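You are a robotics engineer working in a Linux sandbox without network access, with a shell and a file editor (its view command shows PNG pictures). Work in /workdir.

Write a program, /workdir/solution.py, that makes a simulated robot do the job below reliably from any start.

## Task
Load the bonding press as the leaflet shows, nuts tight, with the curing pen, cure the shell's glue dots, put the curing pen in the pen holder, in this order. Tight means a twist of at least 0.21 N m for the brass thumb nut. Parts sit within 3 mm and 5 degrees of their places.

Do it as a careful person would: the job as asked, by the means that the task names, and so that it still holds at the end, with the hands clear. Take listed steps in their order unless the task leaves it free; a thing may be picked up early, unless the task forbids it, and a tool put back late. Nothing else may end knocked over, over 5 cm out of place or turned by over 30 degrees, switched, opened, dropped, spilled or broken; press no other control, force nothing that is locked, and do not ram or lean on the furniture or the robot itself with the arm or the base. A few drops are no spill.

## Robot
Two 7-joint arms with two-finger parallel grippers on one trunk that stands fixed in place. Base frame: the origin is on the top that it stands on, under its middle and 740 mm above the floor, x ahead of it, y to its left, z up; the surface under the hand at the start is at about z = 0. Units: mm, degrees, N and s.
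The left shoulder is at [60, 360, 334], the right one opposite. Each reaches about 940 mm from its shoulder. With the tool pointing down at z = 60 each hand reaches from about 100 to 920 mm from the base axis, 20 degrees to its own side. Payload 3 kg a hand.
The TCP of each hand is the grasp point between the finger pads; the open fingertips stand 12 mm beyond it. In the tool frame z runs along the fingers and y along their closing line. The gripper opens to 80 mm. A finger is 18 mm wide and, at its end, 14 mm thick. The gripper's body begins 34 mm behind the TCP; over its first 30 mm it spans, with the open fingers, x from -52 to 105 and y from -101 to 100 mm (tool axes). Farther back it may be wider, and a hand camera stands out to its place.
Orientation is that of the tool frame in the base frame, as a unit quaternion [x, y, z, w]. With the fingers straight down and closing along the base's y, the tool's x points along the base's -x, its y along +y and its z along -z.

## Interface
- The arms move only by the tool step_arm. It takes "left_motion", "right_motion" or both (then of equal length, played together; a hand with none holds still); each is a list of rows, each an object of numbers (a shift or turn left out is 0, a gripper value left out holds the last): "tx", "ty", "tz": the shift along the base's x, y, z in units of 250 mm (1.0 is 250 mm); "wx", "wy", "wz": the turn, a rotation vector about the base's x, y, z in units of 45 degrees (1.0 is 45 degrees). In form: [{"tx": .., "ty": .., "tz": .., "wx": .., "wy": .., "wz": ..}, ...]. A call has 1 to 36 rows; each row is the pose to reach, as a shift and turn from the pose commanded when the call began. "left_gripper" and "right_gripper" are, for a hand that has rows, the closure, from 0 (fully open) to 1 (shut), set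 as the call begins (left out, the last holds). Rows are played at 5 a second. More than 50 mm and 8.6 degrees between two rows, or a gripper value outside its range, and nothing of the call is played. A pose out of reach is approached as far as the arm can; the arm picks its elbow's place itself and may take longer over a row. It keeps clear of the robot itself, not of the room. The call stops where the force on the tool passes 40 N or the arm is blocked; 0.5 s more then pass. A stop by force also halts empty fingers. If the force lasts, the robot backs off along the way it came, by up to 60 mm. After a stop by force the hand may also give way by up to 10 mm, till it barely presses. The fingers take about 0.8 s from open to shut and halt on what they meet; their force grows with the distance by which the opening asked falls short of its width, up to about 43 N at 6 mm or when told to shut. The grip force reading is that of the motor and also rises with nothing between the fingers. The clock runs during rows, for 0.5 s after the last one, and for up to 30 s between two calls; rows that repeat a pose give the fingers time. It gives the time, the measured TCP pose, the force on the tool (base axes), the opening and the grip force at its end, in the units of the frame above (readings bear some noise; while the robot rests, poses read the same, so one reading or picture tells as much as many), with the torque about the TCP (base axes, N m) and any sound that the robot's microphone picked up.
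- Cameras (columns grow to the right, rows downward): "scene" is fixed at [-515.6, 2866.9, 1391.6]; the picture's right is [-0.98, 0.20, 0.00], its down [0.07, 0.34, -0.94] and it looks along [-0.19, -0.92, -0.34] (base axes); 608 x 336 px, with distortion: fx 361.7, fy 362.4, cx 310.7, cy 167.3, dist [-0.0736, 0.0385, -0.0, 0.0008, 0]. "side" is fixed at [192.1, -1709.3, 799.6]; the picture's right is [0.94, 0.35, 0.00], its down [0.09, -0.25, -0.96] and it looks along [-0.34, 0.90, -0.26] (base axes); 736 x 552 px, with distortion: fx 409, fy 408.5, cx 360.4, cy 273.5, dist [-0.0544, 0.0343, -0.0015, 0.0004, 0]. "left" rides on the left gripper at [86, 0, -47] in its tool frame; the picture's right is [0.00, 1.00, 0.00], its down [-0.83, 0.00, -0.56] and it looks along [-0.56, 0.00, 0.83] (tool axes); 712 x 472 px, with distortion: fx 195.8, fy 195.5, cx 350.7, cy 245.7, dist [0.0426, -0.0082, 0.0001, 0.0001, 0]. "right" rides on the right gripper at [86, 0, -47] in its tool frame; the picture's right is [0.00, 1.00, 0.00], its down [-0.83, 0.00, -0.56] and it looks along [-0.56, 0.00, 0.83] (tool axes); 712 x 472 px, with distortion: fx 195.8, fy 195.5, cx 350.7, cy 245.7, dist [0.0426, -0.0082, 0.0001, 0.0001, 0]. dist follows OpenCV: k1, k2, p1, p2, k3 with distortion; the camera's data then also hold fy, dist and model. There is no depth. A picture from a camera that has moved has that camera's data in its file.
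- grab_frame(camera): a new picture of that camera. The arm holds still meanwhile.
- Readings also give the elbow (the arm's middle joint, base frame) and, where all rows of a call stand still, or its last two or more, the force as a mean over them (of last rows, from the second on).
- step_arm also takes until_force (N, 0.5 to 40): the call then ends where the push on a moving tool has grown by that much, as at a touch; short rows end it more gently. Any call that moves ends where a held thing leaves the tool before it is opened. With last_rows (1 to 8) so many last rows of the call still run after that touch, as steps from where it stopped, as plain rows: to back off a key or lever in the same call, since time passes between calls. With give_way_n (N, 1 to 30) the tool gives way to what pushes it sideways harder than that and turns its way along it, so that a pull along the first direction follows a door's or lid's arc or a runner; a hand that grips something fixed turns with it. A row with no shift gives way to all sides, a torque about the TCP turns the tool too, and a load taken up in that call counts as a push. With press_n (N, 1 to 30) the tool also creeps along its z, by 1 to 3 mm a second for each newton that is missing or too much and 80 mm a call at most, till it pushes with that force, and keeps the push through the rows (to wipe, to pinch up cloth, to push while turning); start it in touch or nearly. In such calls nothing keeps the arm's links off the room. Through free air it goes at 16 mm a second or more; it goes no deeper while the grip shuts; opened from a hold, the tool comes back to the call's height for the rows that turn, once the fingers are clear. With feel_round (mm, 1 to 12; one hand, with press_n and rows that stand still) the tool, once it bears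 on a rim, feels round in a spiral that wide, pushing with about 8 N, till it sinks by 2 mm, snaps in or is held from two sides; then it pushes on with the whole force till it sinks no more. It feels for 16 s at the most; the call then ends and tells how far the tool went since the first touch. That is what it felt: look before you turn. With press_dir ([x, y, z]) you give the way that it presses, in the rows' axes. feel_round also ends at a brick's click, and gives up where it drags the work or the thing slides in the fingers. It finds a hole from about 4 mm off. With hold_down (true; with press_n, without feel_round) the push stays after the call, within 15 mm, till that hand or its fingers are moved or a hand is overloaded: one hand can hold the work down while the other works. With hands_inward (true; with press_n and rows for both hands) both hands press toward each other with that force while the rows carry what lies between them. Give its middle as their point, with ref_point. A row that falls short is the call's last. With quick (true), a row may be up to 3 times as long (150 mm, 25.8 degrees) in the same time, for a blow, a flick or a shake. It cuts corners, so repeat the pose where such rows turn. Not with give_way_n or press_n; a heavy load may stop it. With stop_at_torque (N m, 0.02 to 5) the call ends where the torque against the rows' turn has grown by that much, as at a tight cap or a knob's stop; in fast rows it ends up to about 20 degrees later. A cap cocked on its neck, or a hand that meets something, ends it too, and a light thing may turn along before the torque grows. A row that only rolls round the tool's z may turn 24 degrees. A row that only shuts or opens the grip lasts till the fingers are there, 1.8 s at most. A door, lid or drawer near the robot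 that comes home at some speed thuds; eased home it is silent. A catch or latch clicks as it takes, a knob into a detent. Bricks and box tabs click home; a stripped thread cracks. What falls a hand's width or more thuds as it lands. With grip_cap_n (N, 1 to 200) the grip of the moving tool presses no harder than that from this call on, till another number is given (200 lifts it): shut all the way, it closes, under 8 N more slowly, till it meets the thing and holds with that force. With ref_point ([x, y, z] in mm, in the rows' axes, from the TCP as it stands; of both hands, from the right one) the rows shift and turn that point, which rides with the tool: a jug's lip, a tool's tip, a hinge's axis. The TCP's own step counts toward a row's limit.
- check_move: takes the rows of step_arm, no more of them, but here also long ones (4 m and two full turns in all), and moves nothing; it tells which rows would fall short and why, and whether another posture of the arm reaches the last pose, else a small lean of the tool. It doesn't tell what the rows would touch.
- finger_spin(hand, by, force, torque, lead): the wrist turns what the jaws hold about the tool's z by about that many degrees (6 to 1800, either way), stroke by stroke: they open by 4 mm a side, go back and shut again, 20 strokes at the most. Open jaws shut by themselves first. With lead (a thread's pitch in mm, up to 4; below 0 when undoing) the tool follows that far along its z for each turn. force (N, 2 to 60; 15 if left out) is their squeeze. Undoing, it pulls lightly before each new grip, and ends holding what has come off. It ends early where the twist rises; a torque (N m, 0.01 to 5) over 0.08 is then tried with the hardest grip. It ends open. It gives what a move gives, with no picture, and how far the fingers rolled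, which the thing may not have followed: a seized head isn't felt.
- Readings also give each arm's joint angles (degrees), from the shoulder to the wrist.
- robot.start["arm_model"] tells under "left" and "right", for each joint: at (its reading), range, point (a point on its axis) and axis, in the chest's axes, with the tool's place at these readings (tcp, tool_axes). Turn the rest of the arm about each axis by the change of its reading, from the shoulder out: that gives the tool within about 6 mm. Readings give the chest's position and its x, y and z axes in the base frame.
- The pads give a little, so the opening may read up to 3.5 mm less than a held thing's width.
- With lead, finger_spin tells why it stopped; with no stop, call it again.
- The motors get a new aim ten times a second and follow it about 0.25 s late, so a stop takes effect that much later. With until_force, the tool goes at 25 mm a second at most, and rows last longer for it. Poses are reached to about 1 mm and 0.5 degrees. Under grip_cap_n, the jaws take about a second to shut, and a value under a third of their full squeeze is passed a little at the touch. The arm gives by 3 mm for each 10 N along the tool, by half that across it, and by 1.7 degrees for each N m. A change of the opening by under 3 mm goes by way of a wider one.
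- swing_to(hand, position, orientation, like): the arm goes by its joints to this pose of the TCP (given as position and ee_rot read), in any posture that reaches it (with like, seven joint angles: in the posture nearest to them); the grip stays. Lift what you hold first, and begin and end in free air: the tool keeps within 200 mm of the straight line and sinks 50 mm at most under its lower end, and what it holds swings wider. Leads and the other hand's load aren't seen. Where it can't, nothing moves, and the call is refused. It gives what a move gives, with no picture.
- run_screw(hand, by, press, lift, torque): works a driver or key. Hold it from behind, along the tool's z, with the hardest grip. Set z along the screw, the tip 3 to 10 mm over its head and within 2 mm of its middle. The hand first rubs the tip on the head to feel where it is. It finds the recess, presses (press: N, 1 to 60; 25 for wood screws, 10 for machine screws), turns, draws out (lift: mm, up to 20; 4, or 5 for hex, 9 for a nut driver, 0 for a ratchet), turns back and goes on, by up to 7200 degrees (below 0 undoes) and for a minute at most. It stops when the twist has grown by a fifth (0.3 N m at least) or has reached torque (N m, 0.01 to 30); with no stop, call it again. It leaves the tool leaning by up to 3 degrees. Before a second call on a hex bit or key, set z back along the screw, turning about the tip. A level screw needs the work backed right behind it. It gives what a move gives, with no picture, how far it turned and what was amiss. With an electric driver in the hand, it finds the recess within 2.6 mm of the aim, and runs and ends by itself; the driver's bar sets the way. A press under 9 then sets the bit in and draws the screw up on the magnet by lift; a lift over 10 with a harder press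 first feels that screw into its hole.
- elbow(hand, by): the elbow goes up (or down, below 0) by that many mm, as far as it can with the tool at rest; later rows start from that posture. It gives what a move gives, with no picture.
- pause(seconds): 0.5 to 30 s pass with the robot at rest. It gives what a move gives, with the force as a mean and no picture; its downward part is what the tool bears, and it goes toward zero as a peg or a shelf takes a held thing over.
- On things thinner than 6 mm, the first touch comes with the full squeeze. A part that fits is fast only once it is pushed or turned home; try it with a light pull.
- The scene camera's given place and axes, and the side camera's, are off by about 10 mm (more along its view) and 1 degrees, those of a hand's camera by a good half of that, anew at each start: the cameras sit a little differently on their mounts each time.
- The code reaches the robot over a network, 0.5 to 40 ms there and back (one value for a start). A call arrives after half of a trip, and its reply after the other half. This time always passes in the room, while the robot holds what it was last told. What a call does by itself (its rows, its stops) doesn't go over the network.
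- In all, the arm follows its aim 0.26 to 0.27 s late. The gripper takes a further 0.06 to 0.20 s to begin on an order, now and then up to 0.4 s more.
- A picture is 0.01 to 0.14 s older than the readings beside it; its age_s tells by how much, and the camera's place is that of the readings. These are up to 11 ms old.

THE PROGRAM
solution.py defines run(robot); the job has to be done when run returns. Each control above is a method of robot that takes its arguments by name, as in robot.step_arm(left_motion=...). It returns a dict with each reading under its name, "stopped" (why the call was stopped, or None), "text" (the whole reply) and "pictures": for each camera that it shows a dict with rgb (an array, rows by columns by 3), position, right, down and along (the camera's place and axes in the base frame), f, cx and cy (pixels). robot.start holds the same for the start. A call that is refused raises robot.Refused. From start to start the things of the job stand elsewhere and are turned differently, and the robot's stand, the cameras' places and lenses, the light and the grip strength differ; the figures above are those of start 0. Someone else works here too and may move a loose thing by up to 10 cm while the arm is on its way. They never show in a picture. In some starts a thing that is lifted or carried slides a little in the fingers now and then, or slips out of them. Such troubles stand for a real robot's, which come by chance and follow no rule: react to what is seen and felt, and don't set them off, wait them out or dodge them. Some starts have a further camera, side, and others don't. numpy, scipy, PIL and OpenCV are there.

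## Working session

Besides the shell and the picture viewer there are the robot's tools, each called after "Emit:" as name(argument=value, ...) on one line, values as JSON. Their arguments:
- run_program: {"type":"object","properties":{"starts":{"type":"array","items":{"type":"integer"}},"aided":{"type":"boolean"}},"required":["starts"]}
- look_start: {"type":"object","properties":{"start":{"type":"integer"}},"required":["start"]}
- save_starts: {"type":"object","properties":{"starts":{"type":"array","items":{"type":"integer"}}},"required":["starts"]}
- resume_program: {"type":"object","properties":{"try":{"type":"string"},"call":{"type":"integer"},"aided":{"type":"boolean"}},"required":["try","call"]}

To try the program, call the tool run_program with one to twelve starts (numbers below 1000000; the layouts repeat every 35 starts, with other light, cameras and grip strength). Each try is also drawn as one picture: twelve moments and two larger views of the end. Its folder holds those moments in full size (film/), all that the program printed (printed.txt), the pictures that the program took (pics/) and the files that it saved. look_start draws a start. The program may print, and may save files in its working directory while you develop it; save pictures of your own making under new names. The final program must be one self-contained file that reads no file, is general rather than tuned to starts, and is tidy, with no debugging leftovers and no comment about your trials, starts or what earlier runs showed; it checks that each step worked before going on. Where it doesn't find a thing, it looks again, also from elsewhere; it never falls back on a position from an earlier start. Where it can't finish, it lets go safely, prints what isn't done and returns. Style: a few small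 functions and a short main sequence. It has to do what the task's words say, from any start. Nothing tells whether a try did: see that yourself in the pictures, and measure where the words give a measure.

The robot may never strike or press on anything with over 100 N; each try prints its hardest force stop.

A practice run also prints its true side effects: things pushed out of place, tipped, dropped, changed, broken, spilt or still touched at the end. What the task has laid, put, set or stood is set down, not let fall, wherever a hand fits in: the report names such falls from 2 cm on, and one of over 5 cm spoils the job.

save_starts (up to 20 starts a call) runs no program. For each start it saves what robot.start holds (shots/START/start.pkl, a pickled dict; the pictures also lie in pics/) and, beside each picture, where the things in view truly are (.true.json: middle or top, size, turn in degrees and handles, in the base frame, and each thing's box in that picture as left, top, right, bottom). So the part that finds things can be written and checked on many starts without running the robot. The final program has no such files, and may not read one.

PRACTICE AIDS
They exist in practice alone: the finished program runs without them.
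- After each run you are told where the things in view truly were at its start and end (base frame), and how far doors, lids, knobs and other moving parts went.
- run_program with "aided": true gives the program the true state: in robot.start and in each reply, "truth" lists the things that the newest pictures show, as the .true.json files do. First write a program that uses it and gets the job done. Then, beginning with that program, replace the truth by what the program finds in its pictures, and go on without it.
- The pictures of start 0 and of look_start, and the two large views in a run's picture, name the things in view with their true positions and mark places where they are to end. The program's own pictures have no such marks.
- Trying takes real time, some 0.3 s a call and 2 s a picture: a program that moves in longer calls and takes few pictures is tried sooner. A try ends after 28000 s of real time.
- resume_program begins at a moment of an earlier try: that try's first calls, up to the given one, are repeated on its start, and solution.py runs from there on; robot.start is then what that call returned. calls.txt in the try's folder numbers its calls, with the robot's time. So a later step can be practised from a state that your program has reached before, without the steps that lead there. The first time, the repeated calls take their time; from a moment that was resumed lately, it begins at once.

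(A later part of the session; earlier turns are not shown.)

```bash
cd /workdir && cat src/p2*.py
```

```text
# ---------------------------------------------------------------- seeing

# A colour's range of hue and its usual strength, against the bench taken as white.
COLOURS = {'amber': (0, 35, .4), 'brass': (30, 60, .4), 'green': (62, 115, .4), 'pine': (125, 155, .25),
           'teal': (115, 225, .1), 'slate': (195, 255, .06), 'blue': (200, 240, .25), 'purple': (238, 290, .25)}


@lru_cache(maxsize=30)
def channel(view, name):
    """How strongly each pixel shows a colour, about 1 for the real thing; the other names give brightness."""
    rgb = view.rgb / np.float32(view.hand.white)
    if name not in COLOURS:
        grey = rgb @ np.float32([1, 1, 1]) / 3
        if name == 'shine':  # the same in the shade as in the light
            return 5 * np.log(np.maximum(grey, .4))
        return (grey - 1) * {'light': 2, 'dark': -2}[name]
    low, high, usual = COLOURS[name]
    rgb = cv2.GaussianBlur(rgb, (0, 0), .6)
    hue, saturation, value = cv2.split(cv2.cvtColor(rgb, cv2.COLOR_RGB2HSV))
    strength = np.maximum(rgb @ np.float32([-.69, 1, -.31]), 0) if name == 'teal' else saturation * value
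    strength *= np.clip(((high - low) / 2 - abs(wrap(hue - (low + high) / 2))) / 8 + .5, 0, 1) / usual
    if name == 'brass':  # its glare burns out red and green alike
        strength[(np.minimum(view.rgb[..., 0], view.rgb[..., 1]) > 235) & (saturation > .12)] = 1.5
    return strength


def bench_colour(views):
    points = Chart((330, 0, 0), (250, 600), 15).points(0)
    return np.median(np.concatenate([view.sample(view.rgb, points)[view.sees(points)] for view in views]), 0)


# A model's edge: the channel is higher inside than outside, or just differs if it isn't `signed`. It shows
# where `facing` holds the cosine between its normal and the way to the camera.
Edge = namedtuple('Edge', 'points normals channel facing signed', defaults=[True])
ALL, FAR, NEAR, SIDE = (-2, 2), (-2, 0), (0, 2), (-.14, .14)


def circles(places, radius, z, colour, facing=ALL, sign=1):
    """Level circles. With sign -1 the channel is higher outside, with 0 on either side."""
    normals = np.array([heading(a) for a in np.arange(0, 360, 7.5 if facing == SIDE else 15 if radius > 6.5 else 22.5)])
    points = np.concatenate([at_height(place, z) + radius * normals for place in places])
    return Edge(points, (sign or 1) * np.tile(normals, (len(places), 1)), colour, facing, sign != 0)


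def line(through, z, colour, facing=ALL, spacing=5.):
    """An edge through some points, with the inside on its right."""
    points, normals = [], []
    for a, b in zip(through, through[1:]):
        count = int(gap(a, b) / spacing) + 1
        points += list(np.linspace(at_height(a, z), at_height(b, z), 2 * count + 1)[1::2])
        normals += [heading(bearing(np.subtract(b, a)) + 90)] * count
    return Edge(np.array(points), np.array(normals), colour, facing)


def corners(x, y):
    return [(a * x, b * y) for a, b in ((1, 1), (1, -1), (-1, -1), (-1, 1))]


def rectangle(length, width, z, colour, facing=ALL, middle=(0, 0)):
    return line(np.add((corners(length / 2, width / 2) * 2)[:5], middle), z, colour, facing)


def flanks(profile, z, colour):
    """The two sides of something that is as wide to the left of its x axis as to the right."""
    return [line(through, z, colour, ALL, 2.) for through in (profile, [(x, -y) for x, y in profile[::-1]])]


def band(x, radius, colour, signed=True):
    """An edge over the back of a cylinder that lies along x, with the inside toward -x."""
    points = [(x, radius * np.sin(a), radius * (1 + np.cos(a))) for a in np.linspace(-1.4, 1.4, 25)]
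    return Edge(np.array(points), np.tile(heading(0), (25, 1)), colour, ALL, signed)


MIDDLE = [(0, 0)]
SHIFT, SLIDE, RISE, FREE = np.eye(6)[:2], np.eye(6)[[0, 1, 5]], np.eye(6)[2:3], np.eye(6)


def showing(view, edges, p, rot):
    """The parts of the edges that a view can show."""
    shown = []
    for edge in edges:
        points = p + rot.apply(edge.points)
        toward = rot.inv().apply(view.eye - points)[:, :2]
        cosine = (toward * edge.normals[:, :2]).sum(1) / (np.linalg.norm(toward, axis=1) + 1e-6)
        keep = (cosine >= edge.facing[0]) & (cosine < edge.facing[1]) & view.sees(points)
        if keep.sum() > 1:
            shown.append(edge._replace(points=edge.points[keep], normals=edge.normals[keep]))
    return shown


def contrast(view, edges, places, turns, reach):
    """For each trial pose, the mean step of the picture across the edges."""
    steps = []
    for edge in edges:
        probes = np.concatenate([edge.points - reach * edge.normals, edge.points + reach * edge.normals])
        values = view.sample(channel(view, edge.channel), places[:, None] + probes @ turns.transpose(0, 2, 1))
        inside, outside = np.split(values, 2, axis=1)
        steps.append(np.tanh(inside - outside if edge.signed else abs(inside - outside)))
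    return np.concatenate(steps, 1).mean(1)


def fit(edges, p, rot, views, moves=SLIDE, step=2.):
    """Moves a model, only in the ways listed (shift and turn, six numbers each), till its edges lie best
    on those of the pictures. Gives the place, the turn and the contrast."""
    shown = [(view, part) for view in views if (part := showing(view, edges, p, rot))]
    if not shown:
        return p, rot, 0.
    lever = max(np.linalg.norm(edge.points[:, :2], axis=1).max() for edge in edges)
    trials = np.array(list(product([0, 1, -1, 2, -2][:5 if len(moves) < 4 else 3], repeat=len(moves)))) @ moves
    for _ in range(30):
        places = p + step * trials[:, :3]
        turns = Rot.from_rotvec(step / max(lever, 25) * trials[:, 3:]) * rot
        scores = np.mean([contrast(view, part, places, turns.as_matrix(), max(step, np.linalg.norm(p - view.eye) / 220))
                          for view, part in shown], 0)
        best = scores.argmax()
        p, rot = places[best], turns[best]
        if best == 0 or len(moves) < 4 and abs(trials[best]).max() < 1.5:
            step /= 2
        if step < .1:
            break
    return p, rot, scores[best]


def best_fit(edges, places, rots, views, moves, step=2.):
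    return max((fit(edges, p, rot, views, moves, step) for p, rot in product(places, rots)), key=lambda result: result[2])


class Chart:
    """A level patch of the room, drawn from the views that look at each of its points most squarely."""

    def __init__(self, centre, half, cell):
        self.cell, self.level = cell, centre[2]
        self.x, self.y = (centre[k] + cell * np.arange(-(half[k] // cell), half[k] // cell + 1) for k in (0, 1))

    def points(self, z):
        x, y = np.meshgrid(self.x, self.y, indexing='ij')
        return np.stack([x, y, np.full_like(x, self.level + z, float)], -1)

    def lookup(self, view, z):
        """The column, row and remoteness of each point in a view, filled in from every eighth point."""
        x, y = np.meshgrid(*(axis[0] + 8 * self.cell * np.arange(len(axis) // 8 + 2) for axis in (self.x, self.y)), indexing='ij')
        points = np.stack([x, y, np.full_like(x, self.level + z, float)], -1)
        coarse = np.float32(np.dstack([view.pixels(points), view.remoteness(points)]))
        return cv2.split(cv2.warpAffine(coarse, np.eye(2, 3) * 8, (len(self.y), len(self.x))))

    def draw(self, views, z, name, count=3, least=1, treat=lambda layer: layer):
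        """The median of a channel over the best views at each point; 0 where too few see it."""
        costs = np.full((count, len(self.x), len(self.y)), np.inf, np.float32)
        layers = np.zeros_like(costs)
        for view in views:
            u, v, cost = self.lookup(view, z)
            layer = treat(cv2.remap(channel(view, name), u, v, cv2.INTER_LINEAR, borderMode=cv2.BORDER_REPLICATE))
            cost[cv2.remap(np.uint8(view.open), u, v, cv2.INTER_NEAREST) == 0] = np.inf
            for k in range(count):  # sorts it in among the best so far
                better = cost < costs[k]
                costs[k], cost = np.minimum(cost, costs[k]), np.maximum(cost, costs[k])
                layers[k], layer = np.where(better, layer, layers[k]), np.where(better, layers[k], layer)
        seen = np.isfinite(costs)
        return np.median(np.where(seen, layers, layers[0]), 0) * seen[least - 1]

    def spots(self, views, z, sign, radius):
        """How much lighter (or darker) each point is than the circle round it, in the direction where that is least."""
        def treat(layer):
            layer = cv2.GaussianBlur(sign * layer, (0, 0), radius / 4.5 / self.cell)
            shifts = [np.round(heading(a)[:2] * radius / self.cell).astype(int) for a in range(0, 180, 30)]
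            return layer - np.max([np.roll(layer, s, (0, 1)) + np.roll(layer, -s, (0, 1)) for s in shifts], 0) / 2
        return self.draw(views, z, 'shine', 5, 2, treat)

    def kernel(self, edge, yaw, reach):
        radius = int((np.linalg.norm(edge.points[:, :2], axis=1).max() + reach) / self.cell) + 2
        kernel = np.zeros((2 * radius + 1,) * 2, np.float32)
        for shift in np.array([-1, -.5, .5, 1]) * reach:
            cells = np.round(turn(yaw).apply(edge.points + shift * edge.normals)[:, :2] / self.cell).astype(int) + radius
            np.add.at(kernel, tuple(cells.T), -np.sign(shift) / 2 / len(cells))
        return cv2.GaussianBlur(kernel, (0, 0), .6)

    def match(self, views, edges, yaws, reach=4.):
        """At each point, how well the worst of the edges matches at the best of the yaws, and that yaw."""
        images = [self.draw(views, float(edge.points[0, 2]), edge.channel) for edge in edges]
        images = [np.minimum(image, 1) if edge.channel in COLOURS else image for image, edge in zip(images, edges)]
        best, best_yaws = np.full_like(images[0], -9), np.zeros_like(images[0])
        for yaw in yaws:
            scores = np.min([cv2.filter2D(image, -1, self.kernel(edge, yaw, reach)) for image, edge in zip(images, edges)], 0)
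            best_yaws[scores > best] = yaw
            best = np.maximum(best, scores)
        return best, best_yaws

    def peaks(self, scores, yaws, count=1, apart=20):
        """The highest scores, each with its place and yaw."""
        scores, points, found = scores.copy(), self.points(0), []
        for _ in range(count):
            cell = np.unravel_index(scores.argmax(), scores.shape)
            found.append((float(scores[cell]), points[cell], float(yaws[cell])))
            scores[np.linalg.norm(points - points[cell], axis=-1) < apart] = -9
        return found


# ---------------------------------------------------------------- the press and the cameras' mounts

DECK = 64.  # the height of the press's deck
HOLES = corners(36, 36.5)  # in the press's frame, whose x runs from stud to stud
STUDS = [(78, 0), (-78, 0)]
RING = [circles(MIDDLE, 6.25, DECK, 'light'), circles(MIDDLE, 4.25, DECK, 'light', sign=-1)]


def ring_pixels(view, p, yaw):
    """The pixels at which a view shows the bright rings round the four pin holes, by the hole's number."""
    found = {}
    for k, hole in enumerate(HOLES):
        chart = Chart(p + turn(yaw).apply(at_height(hole, 0)), (27, 27), 1)
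        (_, place, _), = chart.peaks(*chart.match([view], RING, [0], 1.5))
        place, _, score = fit(RING, place, turn(0), [view], SHIFT, 1.)
        if score > .3 and view.sees(place + UP * DECK):
            found[k] = view.pixels(place + UP * DECK)
    return found if len(found) > 2 else {}


def over(views, p):
    return [view for view in views if view.sees(p + UP * DECK) and gap(view.eye, p) < 300]


def find_press(views):
    """The rough middle and yaw of the press's deck: the dark rectangle that has the rings."""
    chart = Chart((330, 0, 0), (330, 660), 4)
    sides = [line(ends, DECK, 'dark') for ends in zip(corners(94, 53), np.roll(corners(94, 53), -1, 0))]
    for _, p, yaw in chart.peaks(*chart.match(views, sides, np.arange(0, 180, 6), 16), 8, 40):
        if sum(bool(ring_pixels(view, p, yaw)) for view in over(views, p)) > 1:
            return p, yaw
    raise Trouble('the press is not in sight')


def calibrate(views, p, yaw):
    """Fits the cameras' mounts and the press's place to the rings, as seen in the views."""
    hands = list({view.hand: 0 for view in views})
    holes = np.array([at_height(hole, DECK) for hole in HOLES])

    def misses(x):
        for k, hand in enumerate(hands):
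            hand.mount = x[3 + 6 * k:9 + 6 * k].copy()
        places = at_height(x, 0) + turn(x[2]).apply(holes)
        return np.concatenate([(view.pixels(places[list(rings)]) - list(rings.values())).ravel() for view, rings in seen]
                              + [hand.mount * np.repeat([.02, .2], 3) for hand in hands])

    x = np.concatenate([p[:2], [yaw]] + [hand.mount for hand in hands])
    for _ in range(2):
        seen = [(view, rings) for view in views if (rings := ring_pixels(view, at_height(x, 0), x[2]))]
        if any(sum(view.hand is hand for view, _ in seen) < 3 for hand in hands):
            raise Trouble("the press's pin holes are not in sight")
        for scale in (4, 1, .3):
            x = least_squares(misses, x, loss='cauchy', f_scale=scale).x
    calibrate.info = np.median(abs(misses(x))), np.mean(abs(misses(x)) > 1), len(seen), len(views)
    return at_height(x, 0), x[2]
```

```bash
cd /workdir && cat src/p3*.py
```

```text
# ---------------------------------------------------------------- the things on the bench

@dataclass(eq=False)
class Kind:
    """A sort of thing, in its own frame: origin under its middle, x along its length."""
    name: str
    marks: list  # the edges by which it is found
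    edges: list  # the edges by which it is measured
    solids: list  # (x, y, length, width, height) blocks; width 0 makes a cylinder
    period: float = 180  # the turn after which it looks the same; 0 where it is round
    sure: float = .3  # the least contrast of the real thing
    entry: float = 5  # how far above its seat it is still free
    drop: float = 30  # from how far above its seat it is lowered
    play: float = 2  # stopping higher than this, it has not gone in
    then: 'Kind' = None  # what a fallen thing becomes when it is rolled over, its +x end upward
    roll: float = 90  # how far it is rolled; it settles the rest of the quarter turn by itself
    favour: float = 0  # added to its contrast where it is weighed against other ways that the thing may lie

    @property
    def moves(self):
        return SLIDE if self.period else SHIFT

    @property
    def upright(self):
        return self.then.upright if self.then else self

    @property
    def is_ready(self):
        """Whether one grip can take it to its seat."""
        return not self.then or self.then is self.upright and self.roll == 90


@dataclass(eq=False)
class Thing:
    kind: Kind
    p: np.ndarray
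    rot: Rot
    score: float = 0.
    mark: float = 0.
    placed: bool = False
    checked: bool = False

    @property
    def yaw(self):
        return bearing(self.rot.apply([1, 0, 0]))

    @property
    def tilt(self):
        return np.degrees(np.arccos(np.clip(self.rot.apply(UP)[2], -1, 1)))

    def point(self, local):
        return self.p + self.rot.apply(local)

    def within(self, frame):
        return Thing(self.kind, frame.rot.inv().apply(self.p - frame.p), frame.rot.inv() * self.rot)

    def out_of(self, frame):
        return Thing(self.kind, frame.p + frame.rot.apply(self.p), frame.rot * self.rot)

    def taken_as(self, kind):
        """A fallen thing described from the foot that it has once it is rolled over into another kind."""
        if kind is self.kind:
            return self
        rot, points = self.rot * Rot.from_euler('y', self.kind.roll, degrees=True), self.point(block_corners(*self.kind.solids[0]))
        middle, up = points.mean(0), rot.apply(UP)
        return Thing(kind, middle - up * max((middle - points) @ up), rot)


def block_corners(x, y, length, width, height):
    outline = corners(length / 2, width / 2) if width else [length / 2 * heading(a)[:2] for a in range(0, 360, 30)]
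    return np.array([(x + u, y + v, z) for u, v in outline for z in (0, height)])


def slanted(edge, x, up):
    """An edge printed on a sheet that leans back by 27 degrees."""
    lean = Rot.from_euler('x', 63, degrees=True)
    return edge._replace(points=lean.apply(edge.points + [x, up, 0]), normals=lean.apply(edge.normals))


def wedge(width, height):
    return [(0, 40 + z / 2, width, 90, z + 12) for z in np.arange(0, height, 12)]


DOTS = corners(45, 19)
PLATE_TOP = 17.7
SHELL_FLOOR, SHELL_RIM, GLASS_TOP = DECK + 3, DECK + 13, DECK + 17
RIM_CLEAR = SHELL_RIM + 13  # the lowest TCP height at which the fingertips clear the shell
STUD_START = 106.  # the foot of a nut that rests on a stud's tip
NUT_SEAT = GLASS_TOP + PLATE_TOP
PITCH = 1.25
TWIST = .3  # N m
LEAST_TWIST = .235  # N m; will do where the fingers slip before the full twist
SPIN_GRIP = 25  # N
MARK = .22

PIN = Kind('locating pin', [], [circles(MIDDLE, r, 30, 'shine') for r in (4.4, 5.1)], [(0, 0, 14, 0, 31)], 0, .25, 15, 40, 4)
SHELL = Kind('shell', [circles(DOTS, 4.5, 12, 'amber')], [circles(DOTS, 4.5, 13, 'amber')], [(0, 0, 104, 58, 13)], 180, .47, 24, 45, 4)
DISPLAY = Kind('display', [rectangle(56, 20, 12, 'green')], [rectangle(56, 20, 9, 'green'), rectangle(56, 20, 9, 'light')],
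               [(0, 0, 64, 26, 9)], 180, .3, 15, 35, 9)
GLASS = Kind('glass', [rectangle(104, 58, 12, 'teal')], [rectangle(104, 58, 4, 'teal', FAR), rectangle(104, 58, 0, 'teal', NEAR)],
             [(0, 0, 104, 58, 4)], 180, .25, 11, 35)
PLATE = Kind('pressure plate', [circles(DOTS, 10, 18, 'brass'), rectangle(188, 60, 12, 'dark')],
             [circles(DOTS, 9.5, PLATE_TOP, 'brass'), circles(DOTS, 7, PLATE_TOP, 'brass', sign=-1)],
             [(0, 0, 188, 60, 18), (0, 0, 32, 0, 45)], 180, .22, 33, 50)
NUT = Kind('thumb nut', [circles(MIDDLE, 14, 12, 'brass')],
           [circles(MIDDLE, 14, 14, 'brass', FAR), circles(MIDDLE, 4.2, 14, 'brass', NEAR, -1)], [(0, 0, 28, 0, 14)], 0, .4, 8, 35, 3)
PEN = Kind('curing pen', [circles(MIDDLE, 10, 110, 'purple')],
           [circles(MIDDLE, 8.5, 119.5, 'purple', FAR)] + [circles(MIDDLE, 9, z, 'purple', SIDE) for z in (60, 70, 105, 115)],
           [(0, 0, 18, 0, 122)], 0, .3, 55, 70, 5)
LYING_PIN = Kind('fallen pin', flanks([(-6, 5.5), (13, 5.5)], 7, 'shine'),
                 flanks([(-15.5, 0), (-15.5, 3.6), (-5.5, 3.6), (-5.5, 6.3), (9, 6.3), (15.3, 4.3), (15.3, 0)], 7, 'shine')
                 + [band(-5.5, 7, 'shine', signed=False)], [(0, 0, 31, 14, 14)], 360, .33, then=PIN, favour=.12)
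LYING_PEN = Kind('fallen pen', [rectangle(92, 18, 9, 'purple', middle=(15, 0)), rectangle(6, 18, 15, 'light', middle=(-29, 0))],
                 flanks([(-31, 0), (-31, 9), (57, 9), (61, 5), (61, 0)], 9, 'purple') + [band(-27.5, 9, 'light')],
                 [(0, 0, 122, 18, 18)], 360, .4, then=PEN)
UPTURNED_PIN = Kind('upturned pin', [], [circles(MIDDLE, 2.6, 31, 'shine'), circles(MIDDLE, 7, 21, 'shine')],
                    PIN.solids, 0, .25, then=LYING_PIN, roll=70, favour=.12)
NUT_ON_RIM = Kind('nut on its rim', [rectangle(13, 28, 14, 'brass')],
                  flanks([(-7, 0), (-7, 8), (-2.5, 8), (-2.5, 14), (7.5, 14), (7.5, 0)], 14, 'brass'),
                  [(0, 0, 14, 28, 28)], 360, .3, then=NUT, roll=70)
UPTURNED_NUT = Kind('upturned nut', NUT.marks, [circles(MIDDLE, 14, 9, 'brass', FAR), NUT.edges[1]],
                    NUT.solids, 0, .4, then=NUT_ON_RIM, roll=78, favour=-.05)
DISPLAY_ON_END = Kind('display on its end', [], [], [(0, 0, 9, 26, 64)], 360, then=DISPLAY, roll=82)
UPTURNED_DISPLAY = Kind('upturned display', [rectangle(64, 26, 9, 'pine')], [rectangle(64, 26, 8, 'pine')],
                        DISPLAY.solids, 180, .3, then=DISPLAY_ON_END)
SHELL_ON_END = Kind('shell on its end', [], [], [(0, 0, 13, 58, 104)], 360, then=SHELL, roll=85)
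UPTURNED_SHELL = Kind('upturned shell', [rectangle(104, 58, 12, 'slate')], [rectangle(104, 58, 12, 'slate')],
                      SHELL.solids, 180, .3, then=SHELL_ON_END)
FALLEN = {PIN: [LYING_PIN, UPTURNED_PIN], PEN: [LYING_PEN], NUT: [NUT_ON_RIM, UPTURNED_NUT],
          DISPLAY: [UPTURNED_DISPLAY], SHELL: [UPTURNED_SHELL]}
# The edges that show best in the fingers and on the press, where they are not the usual ones.
IN_HAND = {PIN: [circles(MIDDLE, 4.8, 30.6, 'shine', sign=0)], PEN: [circles(MIDDLE, 7, 122, 'dark', FAR)]}
IN_PLACE = {PIN: [circles(MIDDLE, 4.7, 30.2, 'shine', NEAR)]}
LEAFLET = Kind('leaflet', [rectangle(116, 40, 40, 'dark', middle=(100, 22)), rectangle(80, 40, 44, 'dark', middle=(-100, 24))],
               [line([(205, 0), (-205, 0)], 0, 'light', spacing=7), slanted(rectangle(114, 64, 0, 'dark'), 101, 46)],
               wedge(440, 265), 360, .25)
CARD = Kind('card', [rectangle(140, 12, 0, 'dark')], [rectangle(140, 12, 3, 'dark')], wedge(210, 125), 360)
PRESS = Kind('press', [], [], [(0, 0, 200, 120, 8), (0, 0, 188, 106, DECK), (56, 0, 9, 22, 85), (-56, 0, 9, 22, 85)]
             + [(x, y, 10, 0, 111) for x, y in STUDS] + [(x, y, 13, 0, DECK + 2) for x, y in HOLES])
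HOLDER = Kind('pen holder', [], [], [(0, 0, 80, 80, 10), (0, 0, 38, 0, 55)])
ARM_BASE = Kind('arm base', [], [], [(0, 0, 140, 0, 430), (0, 0, 168, 0, 2), (-60, 0, 186, 196, 25), (-70, 0, 170, 140, 140)])
TRUNK = Kind('trunk', [], [], [(0, 0, 104, 0, 330), (0, 0, 124, 0, 2), (-96, 0, 110, 0, 900)])
WALL = Kind('wall', [], [], [(470, 0, 100, 1900, 45), (560, 0, 140, 1900, 900)])  # from the press
SEATS = {PIN: [(*hole, DECK - 10) for hole in HOLES], SHELL: [(0, 0, DECK)], DISPLAY: [(0, 0, SHELL_FLOOR)],
         GLASS: [(0, 0, SHELL_RIM)], PLATE: [(0, 0, GLASS_TOP)], NUT: [(*stud, STUD_START) for stud in STUDS]}


def measure(kind, p, yaw, views):
    """Fits a thing that stands level; the glass may also lie on its rest, at any slope."""
    views = sorted((view for view in views if view.sees(p + UP * kind.edges[0].points[0, 2])), key=lambda view: view.remoteness(p))[:4]
    if kind is GLASS:
        p, rot, _ = best_fit(kind.edges, [p + UP * z for z in (0, 7, 14)], [turn(yaw)], views, SLIDE)
        return Thing(kind, *fit(kind.edges, p, rot, views, FREE))
    if kind in (LYING_PIN, NUT_ON_RIM):
        places = [p + shift * heading(yaw) for shift in (-5, 0, 5)]
        return Thing(kind, *best_fit(kind.edges, places, [turn(yaw), turn(yaw + 180)], views, SLIDE, 1.))
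    return Thing(kind, *fit(kind.edges, p, turn(yaw), views, kind.moves, 1 if kind is UPTURNED_PIN else max(2, kind.solids[0][2] / 70)))


def is_on_press(thing):
    return thing.p[2] > DECK / 2


def merit(thing):
    return thing.score + thing.kind.favour


def distinct(things, apart):
    """The things without those that lie on an earlier one."""
    return [thing for k, thing in enumerate(things) if all(gap(thing.p, other.p) > apart for other in things[:k])]


def measure_at(seat, views):
    """Fits a part at its place or close to it; the display may have come to rest aslant."""
    kind, edges = seat.kind, IN_PLACE.get(seat.kind, seat.kind.edges)
    p, rot, score = fit(edges, seat.p, seat.rot, views, kind.moves, 1. if len(views) < 2 else 3.)
    return Thing(kind, *fit(edges, p, rot, views, FREE, .5)) if kind is DISPLAY else Thing(kind, p, rot, score)


def sits_in(thing, seat):
    return (thing.score > (.6 if thing.kind is PIN else thing.kind.sure / 2) and np.linalg.norm(thing.p - seat.p) < 2.5
            and np.degrees((thing.rot * seat.rot.inv()).magnitude()) < 4)


def is_nearly_in(thing, seat):
    """Whether a push may bring a thing home."""
    return thing.kind is not NUT and thing.score > (.7 if thing.kind is PIN else .8 * thing.kind.sure) and gap(thing.p, seat.p) < 30


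def has_come_out(pin, views):
    """Whether a pin's hole shows empty, or its top shows beside its place."""
    ring, _, ring_score = fit(RING, at_height(pin.p, 0), pin.rot, views, SHIFT, 1.)
    top, _, top_score = fit(PIN.edges, pin.p, pin.rot, views, SHIFT, 3.)
    return ring_score > .3 and gap(ring, pin.p) < 1.5 or top_score > .45 and gap(top, pin.p) > 3.5


class Bench:
    """Where everything is, and how much room that leaves."""

    def __init__(self, press, hands):
        self.press, self.pen_home = press, None
        self.fixed = [press, Thing(TRUNK, np.zeros(3), turn(0)), Thing(WALL, press.p, turn(0))]
        self.fixed += [Thing(ARM_BASE, at_height(hand.base, 0), turn(0)) for hand in hands]
        self.things = []
        self.grid = Chart(press.p + [70, 0, 0], (560, 1000), 2)
        self.top = Chart(press.p + [46, 0, 0], (372, 670), 2)
        self.low = np.zeros((len(self.grid.x), len(self.grid.y)), np.float32)

    def placed(self, kind):
        return [thing for thing in self.things if thing.kind is kind and thing.placed]

    def loose(self, kind):
        return [thing for thing in self.things if thing.kind.upright is kind and (kind is PEN or not thing.placed)]

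    def seats(self, kind):
        """The empty places that are meant for a kind."""
        seats = [self.pen_home] if kind is PEN else [Thing(kind, self.press.point(p), self.press.rot) for p in SEATS[kind]]
        return [replace(seat, placed=True) for seat in seats if all(gap(seat.p, thing.p) > 10 for thing in self.placed(kind))]

    def lacks(self, kind):
        return sum(not thing.placed for thing in self.loose(kind)) < len(self.seats(kind))

    def levels(self):
        """Charts of the surfaces on the press that something may have fallen on."""
        return [Chart(at_height(self.press.p, z), (110, 110), 2) for z in (DECK, SHELL_RIM, GLASS_TOP, NUT_SEAT)]

    def cells(self, points):
        return tuple(((points[..., k] - axis[0]) / self.grid.cell + .5).clip(0, len(axis) - 1).astype(int)
                     for k, axis in enumerate((self.grid.x, self.grid.y)))

    def on_top(self, p):
        return self.top.x[0] + 60 < p[0] < self.top.x[-1] - 60 and self.top.y[0] + 60 < p[1] < self.top.y[-1] - 60

    def fill(self, heights, points, z):
        cv2.fillConvexPoly(heights, cv2.convexHull(np.int32(np.stack(self.cells(points)[::-1], -1))), float(z))

    def heights(self, without=()):
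        """The height of what stands on each cell of the grid."""
        blocks = [thing.point(block_corners(*solid)) for thing in self.fixed + self.things if thing not in without
                  for solid in thing.kind.solids]
        heights = np.zeros_like(self.low)
        for block in sorted(blocks, key=lambda block: block[:, 2].max()):
            self.fill(heights, block, block[:, 2].max())
        return np.maximum(heights, self.low)

    def unknown_part(self, view, heights, level):
        """The view without what is known to stand above a level."""
        height, width = view.open.shape
        rays = view.rays(np.stack(np.meshgrid(np.arange(1.5, width, 4), np.arange(1.5, height, 4)), -1))
        rays /= -np.minimum(rays[..., 2:], -.05)
        levels = [*np.arange(level + 1.5, 130, 6), *np.arange(130, view.eye[2] - 30, 25)]
        known = np.any([heights[self.cells(view.eye + rays * (view.eye[2] - z))] > z for z in levels], 0)
        return view.without(cv2.dilate(cv2.resize(np.uint8(known), (width, height)), np.ones((5, 5))) > 0)

    def search(self, kind, views, chart, count=1, share=1., yaws=None):
        """The things of a kind that show on a chart, outside what is known, with that share of the real thing's contrast."""
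        heights = self.heights()
        floor = heights[self.cells(chart.points(0))] - chart.level
        free = (floor > -1) & (floor < (17 if kind is GLASS else 1))
        if chart.level:
            free = cv2.erode(np.uint8(free), np.ones((7, 7))) > 0
        if not free.any() or not views:
            return []
        if kind.upright is PIN:  # they have no colour, so that parts of other things could pass for them
            views = [self.unknown_part(view, heights, chart.level) for view in views]
        if not kind.marks:  # a standing pin has a bright top and, except on the dark press, a dark foot
            top, foot = chart.spots(views, 31., 1, 7.5), cv2.dilate(chart.spots(views, 0., -1, 15), np.ones((3, 3)))
            scores = top / 4 if chart.level else np.sqrt(top.clip(0, 1) * foot.clip(0, .8))
            yaws = 0 * scores
        else:
            scores, yaws = chart.match(views, kind.marks, np.arange(0, kind.period or 1, 6) if yaws is None else yaws)
        peaks = chart.peaks(np.where(free, scores, -9), yaws, count + 2)
        things = [replace(measure(kind, p, yaw, views), mark=score) for score, p, yaw in peaks if score > MARK]
        things = distinct(sorted(things, key=lambda thing: -thing.mark * max(thing.score, 0)), 13)
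        return [thing for thing in things if thing.score > share * kind.sure][:count]

    def spot(self, kind, views, charts, count, share):
        """What looks like a thing of a kind, upright or fallen, the likeliest first."""
        found = [thing for shape, chart in product([kind, *FALLEN.get(kind, [])], charts)
                 for thing in self.search(shape, views, chart, count, share)]
        return distinct(sorted(found, key=merit, reverse=True), 20)

    def note_racks(self, views, chart):
        """Marks the blue rack and the glass's rest as obstacles."""
        points = chart.points(0)
        blue = (chart.draw(views, 6., 'blue') > .4) & (points[..., 0] < self.top.x[-1] - 30)
        blue = cv2.morphologyEx(np.uint8(blue), cv2.MORPH_CLOSE, np.ones((11, 11)))
        count, labels = cv2.connectedComponents(cv2.dilate(blue, np.ones((3, 3))))
        for label in range(1, count):
            self.fill(self.low, points[labels == label], 14)

    def take_stock(self, views):
        """Finds the furniture first, so that what is printed on it isn't taken for a part. Tells whether all is there."""
        back = Chart(self.press.p + [290, 0, 0], (130, 670), 2)
        for kind in LEAFLET, CARD:
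            self.fixed += self.search(kind, views, back, yaws=np.arange(-117, -62, 3))
        for pen in self.search(PEN, views, self.top):
            self.pen_home = measure(PEN, pen.p + 6 * UP, 0, views)
            self.things.append(replace(self.pen_home, placed=True))
            self.fixed.append(Thing(HOLDER, at_height(self.pen_home.p, 0), turn(0)))
        self.note_racks(views, self.top)
        for kind in PLATE, SHELL, DISPLAY, NUT, GLASS, PIN:
            self.things += self.search(kind, views, self.top, len(SEATS[kind]))
        return not any(map(self.lacks, SEATS)) and {LEAFLET, CARD, HOLDER} <= {thing.kind for thing in self.fixed}
```

```bash
cd /workdir && cat src/p4*.py
```

```text
# ---------------------------------------------------------------- finding room for the hand

def block_points(low, high, spacing=6.):
    """Points all over the surface of a block."""
    points = np.array(list(product(*(np.linspace(a, b, int((b - a) / spacing) + 2) for a, b in zip(low, high)))))
    return points[(np.isclose(points, low) | np.isclose(points, high)).any(1)]


@lru_cache
def hand_points(opening):
    """The hand's surface in the tool frame, and how much of a margin each point keeps from what is below it."""
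    half = opening / 2
    fingers = [((-9.5, half, -8), (9.5, half + 13.5, 12)), ((-13, half + 6, -24), (13, half + 20, -8)),
               ((-13, half + 12, -35), (13, half + 27, -24))]
    blocks = [block_points(*block, 4.) * [1, side, 1] for block in fingers for side in (1, -1)]
    blocks += [block_points(*block) for block in (((-22, -101, -60), (22, 101, -35)), ((-31, -102, -115), (31, 102, -60)),
                                                  ((-53, -19, -90), (-28, 19, -44)), ((70, -19, -80), (110, 19, -36)),
                                                  ((30, -8, -95), (70, 8, -60)))]
    points = np.concatenate(blocks + [block_points((-50, -50, -300), (50, 92, -110), 14.)])
    return points, np.clip(-points[:, 2] / 35, 0, 1)


@lru_cache
def thing_points(kind):
    return np.concatenate([block_points((x - length / 2, y - (width or length) / 2, 0), (x + length / 2, y + (width or length) / 2, height))
                           for x, y, length, width, height in kind.solids])


class Room:
    """Tells by how many mm a hand, and what it carries, clears everything; -1 where it doesn't."""
    MARGINS = 0, 2, 4, 8, 12

    def __init__(self, bench, without=()):
        self.cells, heights = bench.cells, bench.heights(without)
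        self.maps = [cv2.dilate(heights, cv2.getStructuringElement(cv2.MORPH_ELLIPSE, (m + 1, m + 1))) for m in self.MARGINS]

    def __call__(self, pose, opening, held=None):
        points, weights = hand_points(round(opening))
        if held:
            load = held.point(thing_points(held.kind))
            points, weights = np.concatenate([points, load]), np.concatenate([weights, np.ones(len(load))])
        points = pose.p + points @ pose.rot.as_matrix().T
        cells, z = self.cells(points), points[:, 2]
        for margin, heights in zip(self.MARGINS[::-1], self.maps[::-1]):
            close = z - weights * margin <= heights[cells]
            if not close.any():
                return margin
            cells, z, weights = (cells[0][close], cells[1][close]), z[close], weights[close]
        return -1

    def along(self, start, end, opening, held=None):
        count = int(gap(start.p, end.p) / 12) + 2
        least = self.MARGINS[-1]
        for p in np.linspace(start.p, end.p, count):
            if (least := min(least, self(end._replace(p=p), opening, held))) < 0:
                break
        return least

    def shows(self, p, pose):
        """Whether nothing stands between a place and the hand's camera."""
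        points = np.linspace(p, pose.p + pose.rot.apply(CAMERA), 60)
        points = points[np.linalg.norm((points - p)[:, :2], axis=1) > 22]
        return all(points[:, 2] > self.maps[0][self.cells(points)])


def hop(hand, start, end, room, opening, held, lowest):
    """The lowest clear way from one pose to another: up, round the arm's base, and down."""
    def lifted(pose, z):
        azimuth, radius, _, roll, lean = hand.polar(pose)
        while radius < 400 and (radius < 200 + z / 5 or hand.slack(hand.unpolar(azimuth, radius, z, roll, lean)) < 0 < hand.slack(pose)):
            radius += 10
        return hand.unpolar(azimuth, radius, z, roll, lean) if z > pose.p[2] else pose

    for z in np.arange(max(min(start.p[2], end.p[2]), lowest), 460, 15):
        first, last = lifted(start, z), lifted(end, z)
        path = [first] + hand.arc(first, last)
        if (all(room(pose.shifted(-8 * UP), opening, held) >= 8 for pose in path)
                and all(gap(a.p, b.p) < 1 or room.along(a, b, opening, held) >= 0 for a, b in ((start, first), (last, end)))):
            return path + [end]
    return None


def route(hand, start, end, room, opening, held=None, lowest=100):
    """A clear way from one pose to another. A long way to or from the other arm's base passes a point in front, to stay low there."""
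    rest = room, opening, held, lowest
    near, far = sorted((start, end), key=hand.elbow_room)
    if hand.elbow_room(near) < 0 < hand.side * hand.polar(far)[0] + 20:
        via = hand.unpolar(-35 * hand.side, 370, 200, *hand.polar(near)[3:])
        if all(legs := [hop(hand, start, via, *rest), hop(hand, via, end, *rest)]):
            return legs[0] + legs[1]
    return hop(hand, start, end, *rest)


# ---------------------------------------------------------------- choosing a grip

class Hold(namedtuple('Hold', 'height width wide narrow turns leans ahead', defaults=[0])):
    """A way to hold a thing: the TCP's height over its foot, the width between the pads, the openings to come and
    to leave with, the hand's turns against it (None for any), the leans by merit, and how far ahead the TCP is."""

    def skew(self, thing, yaw):
        """By how much the jaws turn a thing into line with them."""
        return wrap(yaw - thing.yaw, 90) if self.turns else 0

    def pose(self, thing, yaw, lean):
        return Pose(thing.point([0, 0, self.height]) + self.ahead * heading(yaw - self.skew(thing, yaw)), wrap(yaw), lean)

    def load(self, thing, pose):
        """The gripped thing in the tool frame, with its x axis as near to the hand's yaw as its symmetry allows."""
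        skew = self.skew(thing, pose.yaw)
        yaw = pose.yaw - wrap(pose.yaw - thing.yaw - skew, thing.kind.period or 1e-9)
        held = Thing(thing.kind, pose.p + turn(skew).apply(thing.p - pose.p), turn(yaw)).within(pose)
        return replace(held, p=held.p * [1, 0, 1])


ANY_LEAN = 10, 0, 20, -10, 30, -20, 40, 50, 55
HOLDS = {
    PIN: [Hold(24, 14, 30, 24, None, ANY_LEAN), Hold(24, 14, 21, 21, None, ANY_LEAN), Hold(24, 14, 21, 21, None, ANY_LEAN, 6)],
    SHELL: [Hold(16, 58, 76, 65, (0, 180), (10, 0, 20, 30, -10)), Hold(16, 58, 66, 65, (0, 180), (10, 0, 20, 30, 40, -10))],
    DISPLAY: [Hold(16, 26, 44, 34, (0, 180), (0,)), Hold(16, 26, 33, 34, (0, 180), (0,))],
    GLASS: [Hold(12.8, 58, 76, 65, (0, 180), (0,)), Hold(12.8, 58, 66, 65, (0, 180), (0,))],
    PLATE: [Hold(38, 32, 52, 44, None, (0, 10, 20, 30))],
    NUT: [Hold(16, 28, 46, 38, None, (0,)), Hold(16, 28, 36, 38, None, (0,))],
    PEN: [Hold(111, 18, 40, 30, None, (0, 10, 20, 30, 40))],
    LYING_PIN: [Hold(16.2, 14, 30, 24, (0,), (45, 40, 50, 35), 10), Hold(15.5, 14, 30, 24, (180,), (-20, -15, -10), -10)],
    LYING_PEN: [Hold(16.5, 18, 36, 30, (0,), (45, 40, 35, 30), 45), Hold(15.5, 18, 36, 30, (180,), (-20, -15, -10), -45)],
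    UPTURNED_PIN: [Hold(20, 14, 30, 24, None, (50, 45), 7)],
    UPTURNED_NUT: [Hold(16.2, 28, 42, 38, None, (52, 50), 5)],
    NUT_ON_RIM: [Hold(19, 28, 42, 38, (0,), (50, 45, 55), 8)],
    UPTURNED_DISPLAY: [Hold(16.2, 26, 42, 36, (0, 180), (50, 46), 23)],
    DISPLAY_ON_END: [Hold(54, 26, 42, 34, (0,), (60, 56, 65), 10)],
    UPTURNED_SHELL: [Hold(16.2, 58, 76, 68, (0, 180), (45, 40, 50, 35), 38)],
    SHELL_ON_END: [Hold(90, 58, 76, 66, (0,), (62, 58, 70), 9.5)],
}
# Ways that only do for setting a thing down in a better place.
SPARE_HOLDS = {
    PIN: [Hold(29, 14, 21, 21, None, (*range(-30, 66, 10), 65), ahead) for ahead in (0, 6, -5)],
    SHELL: [Hold(16, 58, 66, 65, (0, 180), (-20, 50, *ANY_LEAN[:7]), ahead) for ahead in (0, 25, -25)],
    DISPLAY: [Hold(16, 26, 36, 34, (0, 180), ANY_LEAN[:8], ahead) for ahead in (0, 22, -22)]
    + [Hold(16, 64, 76, 74, (90, -90), ANY_LEAN[:8])]
    + [Hold(16, 26, 56, 34, (20, -20, 38, -38, 160, -160, 142, -142), ANY_LEAN[:8], ahead) for ahead in (0, 18, -18)],
    PLATE: [Hold(38, 32, 44, 44, None, (40, 50, 60, -10))],
    NUT: [Hold(16, 28, 38, 38, None, (10, 20, 30, 40, 45, -10, -20))],
    LYING_PIN: [Hold(13.5, 14, 24, 22, (0, 180), (0,)), Hold(16.2, 14, 22, 22, (0, 180), (10, 20, 30, 40, 50, -10, -20)),
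                Hold(13.5, 31, 42, 40, (90, -90), (0,)), Hold(16.2, 31, 42, 40, (90, -90), (15, 30, 45, -15))],
    LYING_PEN: [Hold(16.2, 18, 30, 28, (0, 180), (0, 10, 20, 30, 40, -10, -20), ahead) for ahead in (0, 35, -35)],
    NUT_ON_RIM: [Hold(21, 28, 40, 38, (0, 180), ANY_LEAN, ahead) for ahead in (0, 6)],
    DISPLAY_ON_END: [Hold(58, 26, 42, 36, (0, 180), ANY_LEAN)],
    SHELL_ON_END: [Hold(98, 58, 76, 68, (0, 180), ANY_LEAN)],
}
SPARE_HOLDS |= {kind: HOLDS[kind.upright] + SPARE_HOLDS[kind.upright]
                for kind in (UPTURNED_PIN, UPTURNED_NUT, UPTURNED_DISPLAY, UPTURNED_SHELL)}
Grip = namedtuple('Grip', 'hand hold thing take put goal')


def by_price(options):
    return sorted(options, key=lambda option: option[0])


def strain(hand, pose, room):
    """A price for working close to things, near the ends of the arm's range, or with the upper arm upright, where it jerks."""
    wrist = hand.wrist(pose)
    upright = abs(np.hypot(np.hypot(*wrist[:2]) - 82.5, wrist[2] - 316) - 393)
    return ({0: 60, 2: 25, 4: 8, 8: 2}.get(room, 0) + abs(hand.polar(pose)[3]) / 25 + max(0, 25 - hand.slack(pose)) / 2.5
            + max(0, 30 - upright) / 3 + max(0, -hand.elbow_room(pose)) / 2)


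def has_reach(hand, pose):
    return min(hand.slack(pose.shifted(UP * rise)) for rise in (0, 40, 80)) > 0


def takes(hands, thing, holds, room):
    """The ways to take hold of a thing, each with its price."""
    for hand, (rank, hold) in product(hands, enumerate(holds)):
        for (order, lean), swing in product(enumerate(hold.leans), hold.turns or range(0, 360, 10)):
            pose = hold.pose(thing, thing.yaw + swing, lean)
            if has_reach(hand, pose) and (margin := room(pose, hold.wide)) >= 0:
                yield strain(hand, pose, margin) + 4 * order + 6 * rank + 5 * hand.parked, hand, hold, pose


def pose_for(held, goal, yaw):
    """The hand's pose, at about that yaw, in which a held thing stands as the goal."""
    held = held.taken_as(goal.kind)
    up = held.rot.apply(UP)
    pose = Pose(goal.p, yaw, np.degrees(np.arctan2(up[0], -up[2])))
    if goal.kind.period:
        pose = pose._replace(yaw=yaw + wrap(goal.yaw - held.out_of(pose).yaw, goal.kind.period))
    return pose.shifted(-pose.rot.apply(held.p))


def puts(hand, held, goal, opening, room):
    """The ways to set a held thing down as the goal, each with its price."""
    for yaw in np.arange(0, 360, goal.kind.period or 30):
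        pose = pose_for(held, goal, yaw)
        if has_reach(hand, pose) and (margin := room(pose.shifted(goal.kind.play * UP), opening)) >= 0:
            yield strain(hand, pose, margin), pose


def grips(hands, thing, goals, holds, room):
    """The ways to take a thing and set it down as one of the goals, each with its price, the best first."""
    known, options = {}, []
    for (price, hand, hold, take), (number, goal) in product(takes(hands, thing, holds, room), enumerate(goals)):
        key = hand, hold, goal, take.lean, thing.kind.period and round(take.yaw - hold.skew(thing, take.yaw))
        if key not in known:
            known[key] = list(puts(hand, hold.load(thing, take), goal, hold.narrow, room))
        options += [(price + more + 8 * number / len(goals), Grip(hand, hold, thing, take, put, goal)) for more, put in known[key]]
    return by_price(options)


def all_holds(kind):
    return HOLDS.get(kind, []) + SPARE_HOLDS.get(kind, [])


def slides(bench, hands, thing):
    """The straight ways on which a thing can be slid to where it can be gripped, each with some of those grips, the best first."""
    room, outline, options = Room(bench, [thing]), thing.point(thing_points(thing.kind)), []
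    holds, downhill = HOLDS[thing.kind][:1] + SPARE_HOLDS.get(thing.kind, []), at_height(thing.rot.apply(UP), 0)
    level = thing.p[2] if is_on_press(thing) else 0
    above = np.maximum(room.maps[1] - level, 0)
    for way in map(heading, range(0, 360, 15)):
        start = least = above[bench.cells(outline)].sum()
        for length in range(10, 280, 10):
            touching, p = above[bench.cells(outline + length * way)].sum(), thing.p + length * way
            if touching > least + start / 10 or not bench.on_top(p) or room.maps[0][bench.cells(p + 15 * way)] < level - 1:
                break
            least = min(least, touching)
            moved = Thing(thing.kind, at_height(p, level), turn(thing.yaw))
            if length % 30 == 0 and touching == 0 and (ways := by_price(takes(hands, moved, holds, room))):
                options.append((length + 5 * ways[0][0] - 250 * way @ downhill, (length + 10) * way, ways[:6]))
                if ways[0][0] < 12:
                    break
    return [option[1:] for option in by_price(options)]


def touches(hands, thing, shift, room):
    """The poses in which the fingertips can bear on a thing all the way, as (hand, opening, pose), the best first."""
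    top = thing.kind.solids[0][4]
    local = thing.rot.inv().apply(shift / np.linalg.norm(shift))
    spots = {PLATE: [(x, 0) for x in (35, -35, 75, -75)], SHELL: [(x, 0) for x in (0, 45, -45)],
             DISPLAY: [(x, 0) for x in (0, 24, -24)], GLASS: [(local[0] * 15, local[1] * 10)]}.get(thing.kind, MIDDLE)
    fingers = [(30, 0)] if thing.kind is GLASS else [(0, 0), (40, 27), (40, -27), (80, 47), (80, -47)]  # both fingertips bear, or only one
    options = []
    for (opening, aside), (rank, spot), lean, swing in product(fingers, enumerate(spots), (0, 10, -10, 20, -20, 30, 45, 55),
                                                               (90, -90) if thing.kind is GLASS else np.arange(0, 360, 7.5)):
        pose = Pose(thing.point([*spot, 3 if thing.kind is SHELL and not rank and not aside else top]), thing.yaw + swing, lean)
        pose = pose.shifted(pose.rot.apply([9 * np.sign(lean), aside, -12]))
        if (margin := room(pose.shifted(2 * UP), opening)) >= 0:
            options += [(strain(hand, pose, margin) + abs(lean) / 3 + 3 * bool(rank) + abs(aside) / 2 + 5 * hand.parked, hand, opening, pose)
                        for hand in hands if has_reach(hand, pose) and has_reach(hand, pose.shifted(shift))]
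    return ((hand, opening, pose) for _, hand, opening, pose in by_price(options)
            if room.along(pose.shifted(2 * UP), pose.shifted(2 * UP + shift), opening) >= 0)


def in_the_way(bench, hands, thing):
    """The loose things round a thing, first those that keep the hands from it."""
    def count(*without):
        return len(list(takes(hands, thing, all_holds(thing.kind), Room(bench, [thing, *without]))))

    others = [other for other in bench.things if other is not thing and not other.placed and gap(other.p, thing.p) < 220]
    others = [other for other in others if gap(other.p, thing.p) < 150 or count(other) > count()]
    return sorted(others, key=lambda other: (-count(other), gap(other.p, thing.p)))


def turned_about(kind, p):
    return [Thing(kind, p, turn(yaw)) for yaw in np.arange(0, kind.period or 1, 30)]


def free_spots(bench, thing, kind):
    """Clear places on the bench where a thing can be set down as a kind."""
    clear = cv2.distanceTransform(np.uint8(bench.heights([thing]) == 0), cv2.DIST_L2, 3) * bench.grid.cell
    chart = Chart((400, bench.press.p[1], 0), (140, 540), 10)
    points = chart.points(0)
    need = max(kind.solids[0][2], thing.kind.solids[0][2]) / 2 + 10
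    clear = clear[bench.cells(points)]
    scores = np.where(clear > min(need, 60), np.minimum(clear, need + 55) - abs(points[..., 1]) / 15, -99)
    spots = [spot for score, p, _ in chart.peaks(scores + 90, scores, 16, 70) if score > 0 for spot in turned_about(kind, p)]
    blocked = Room(bench, [thing]).maps[3] > 0
    return [spot for spot in spots if not blocked[bench.cells(spot.point(thing_points(kind)))].any()]
```

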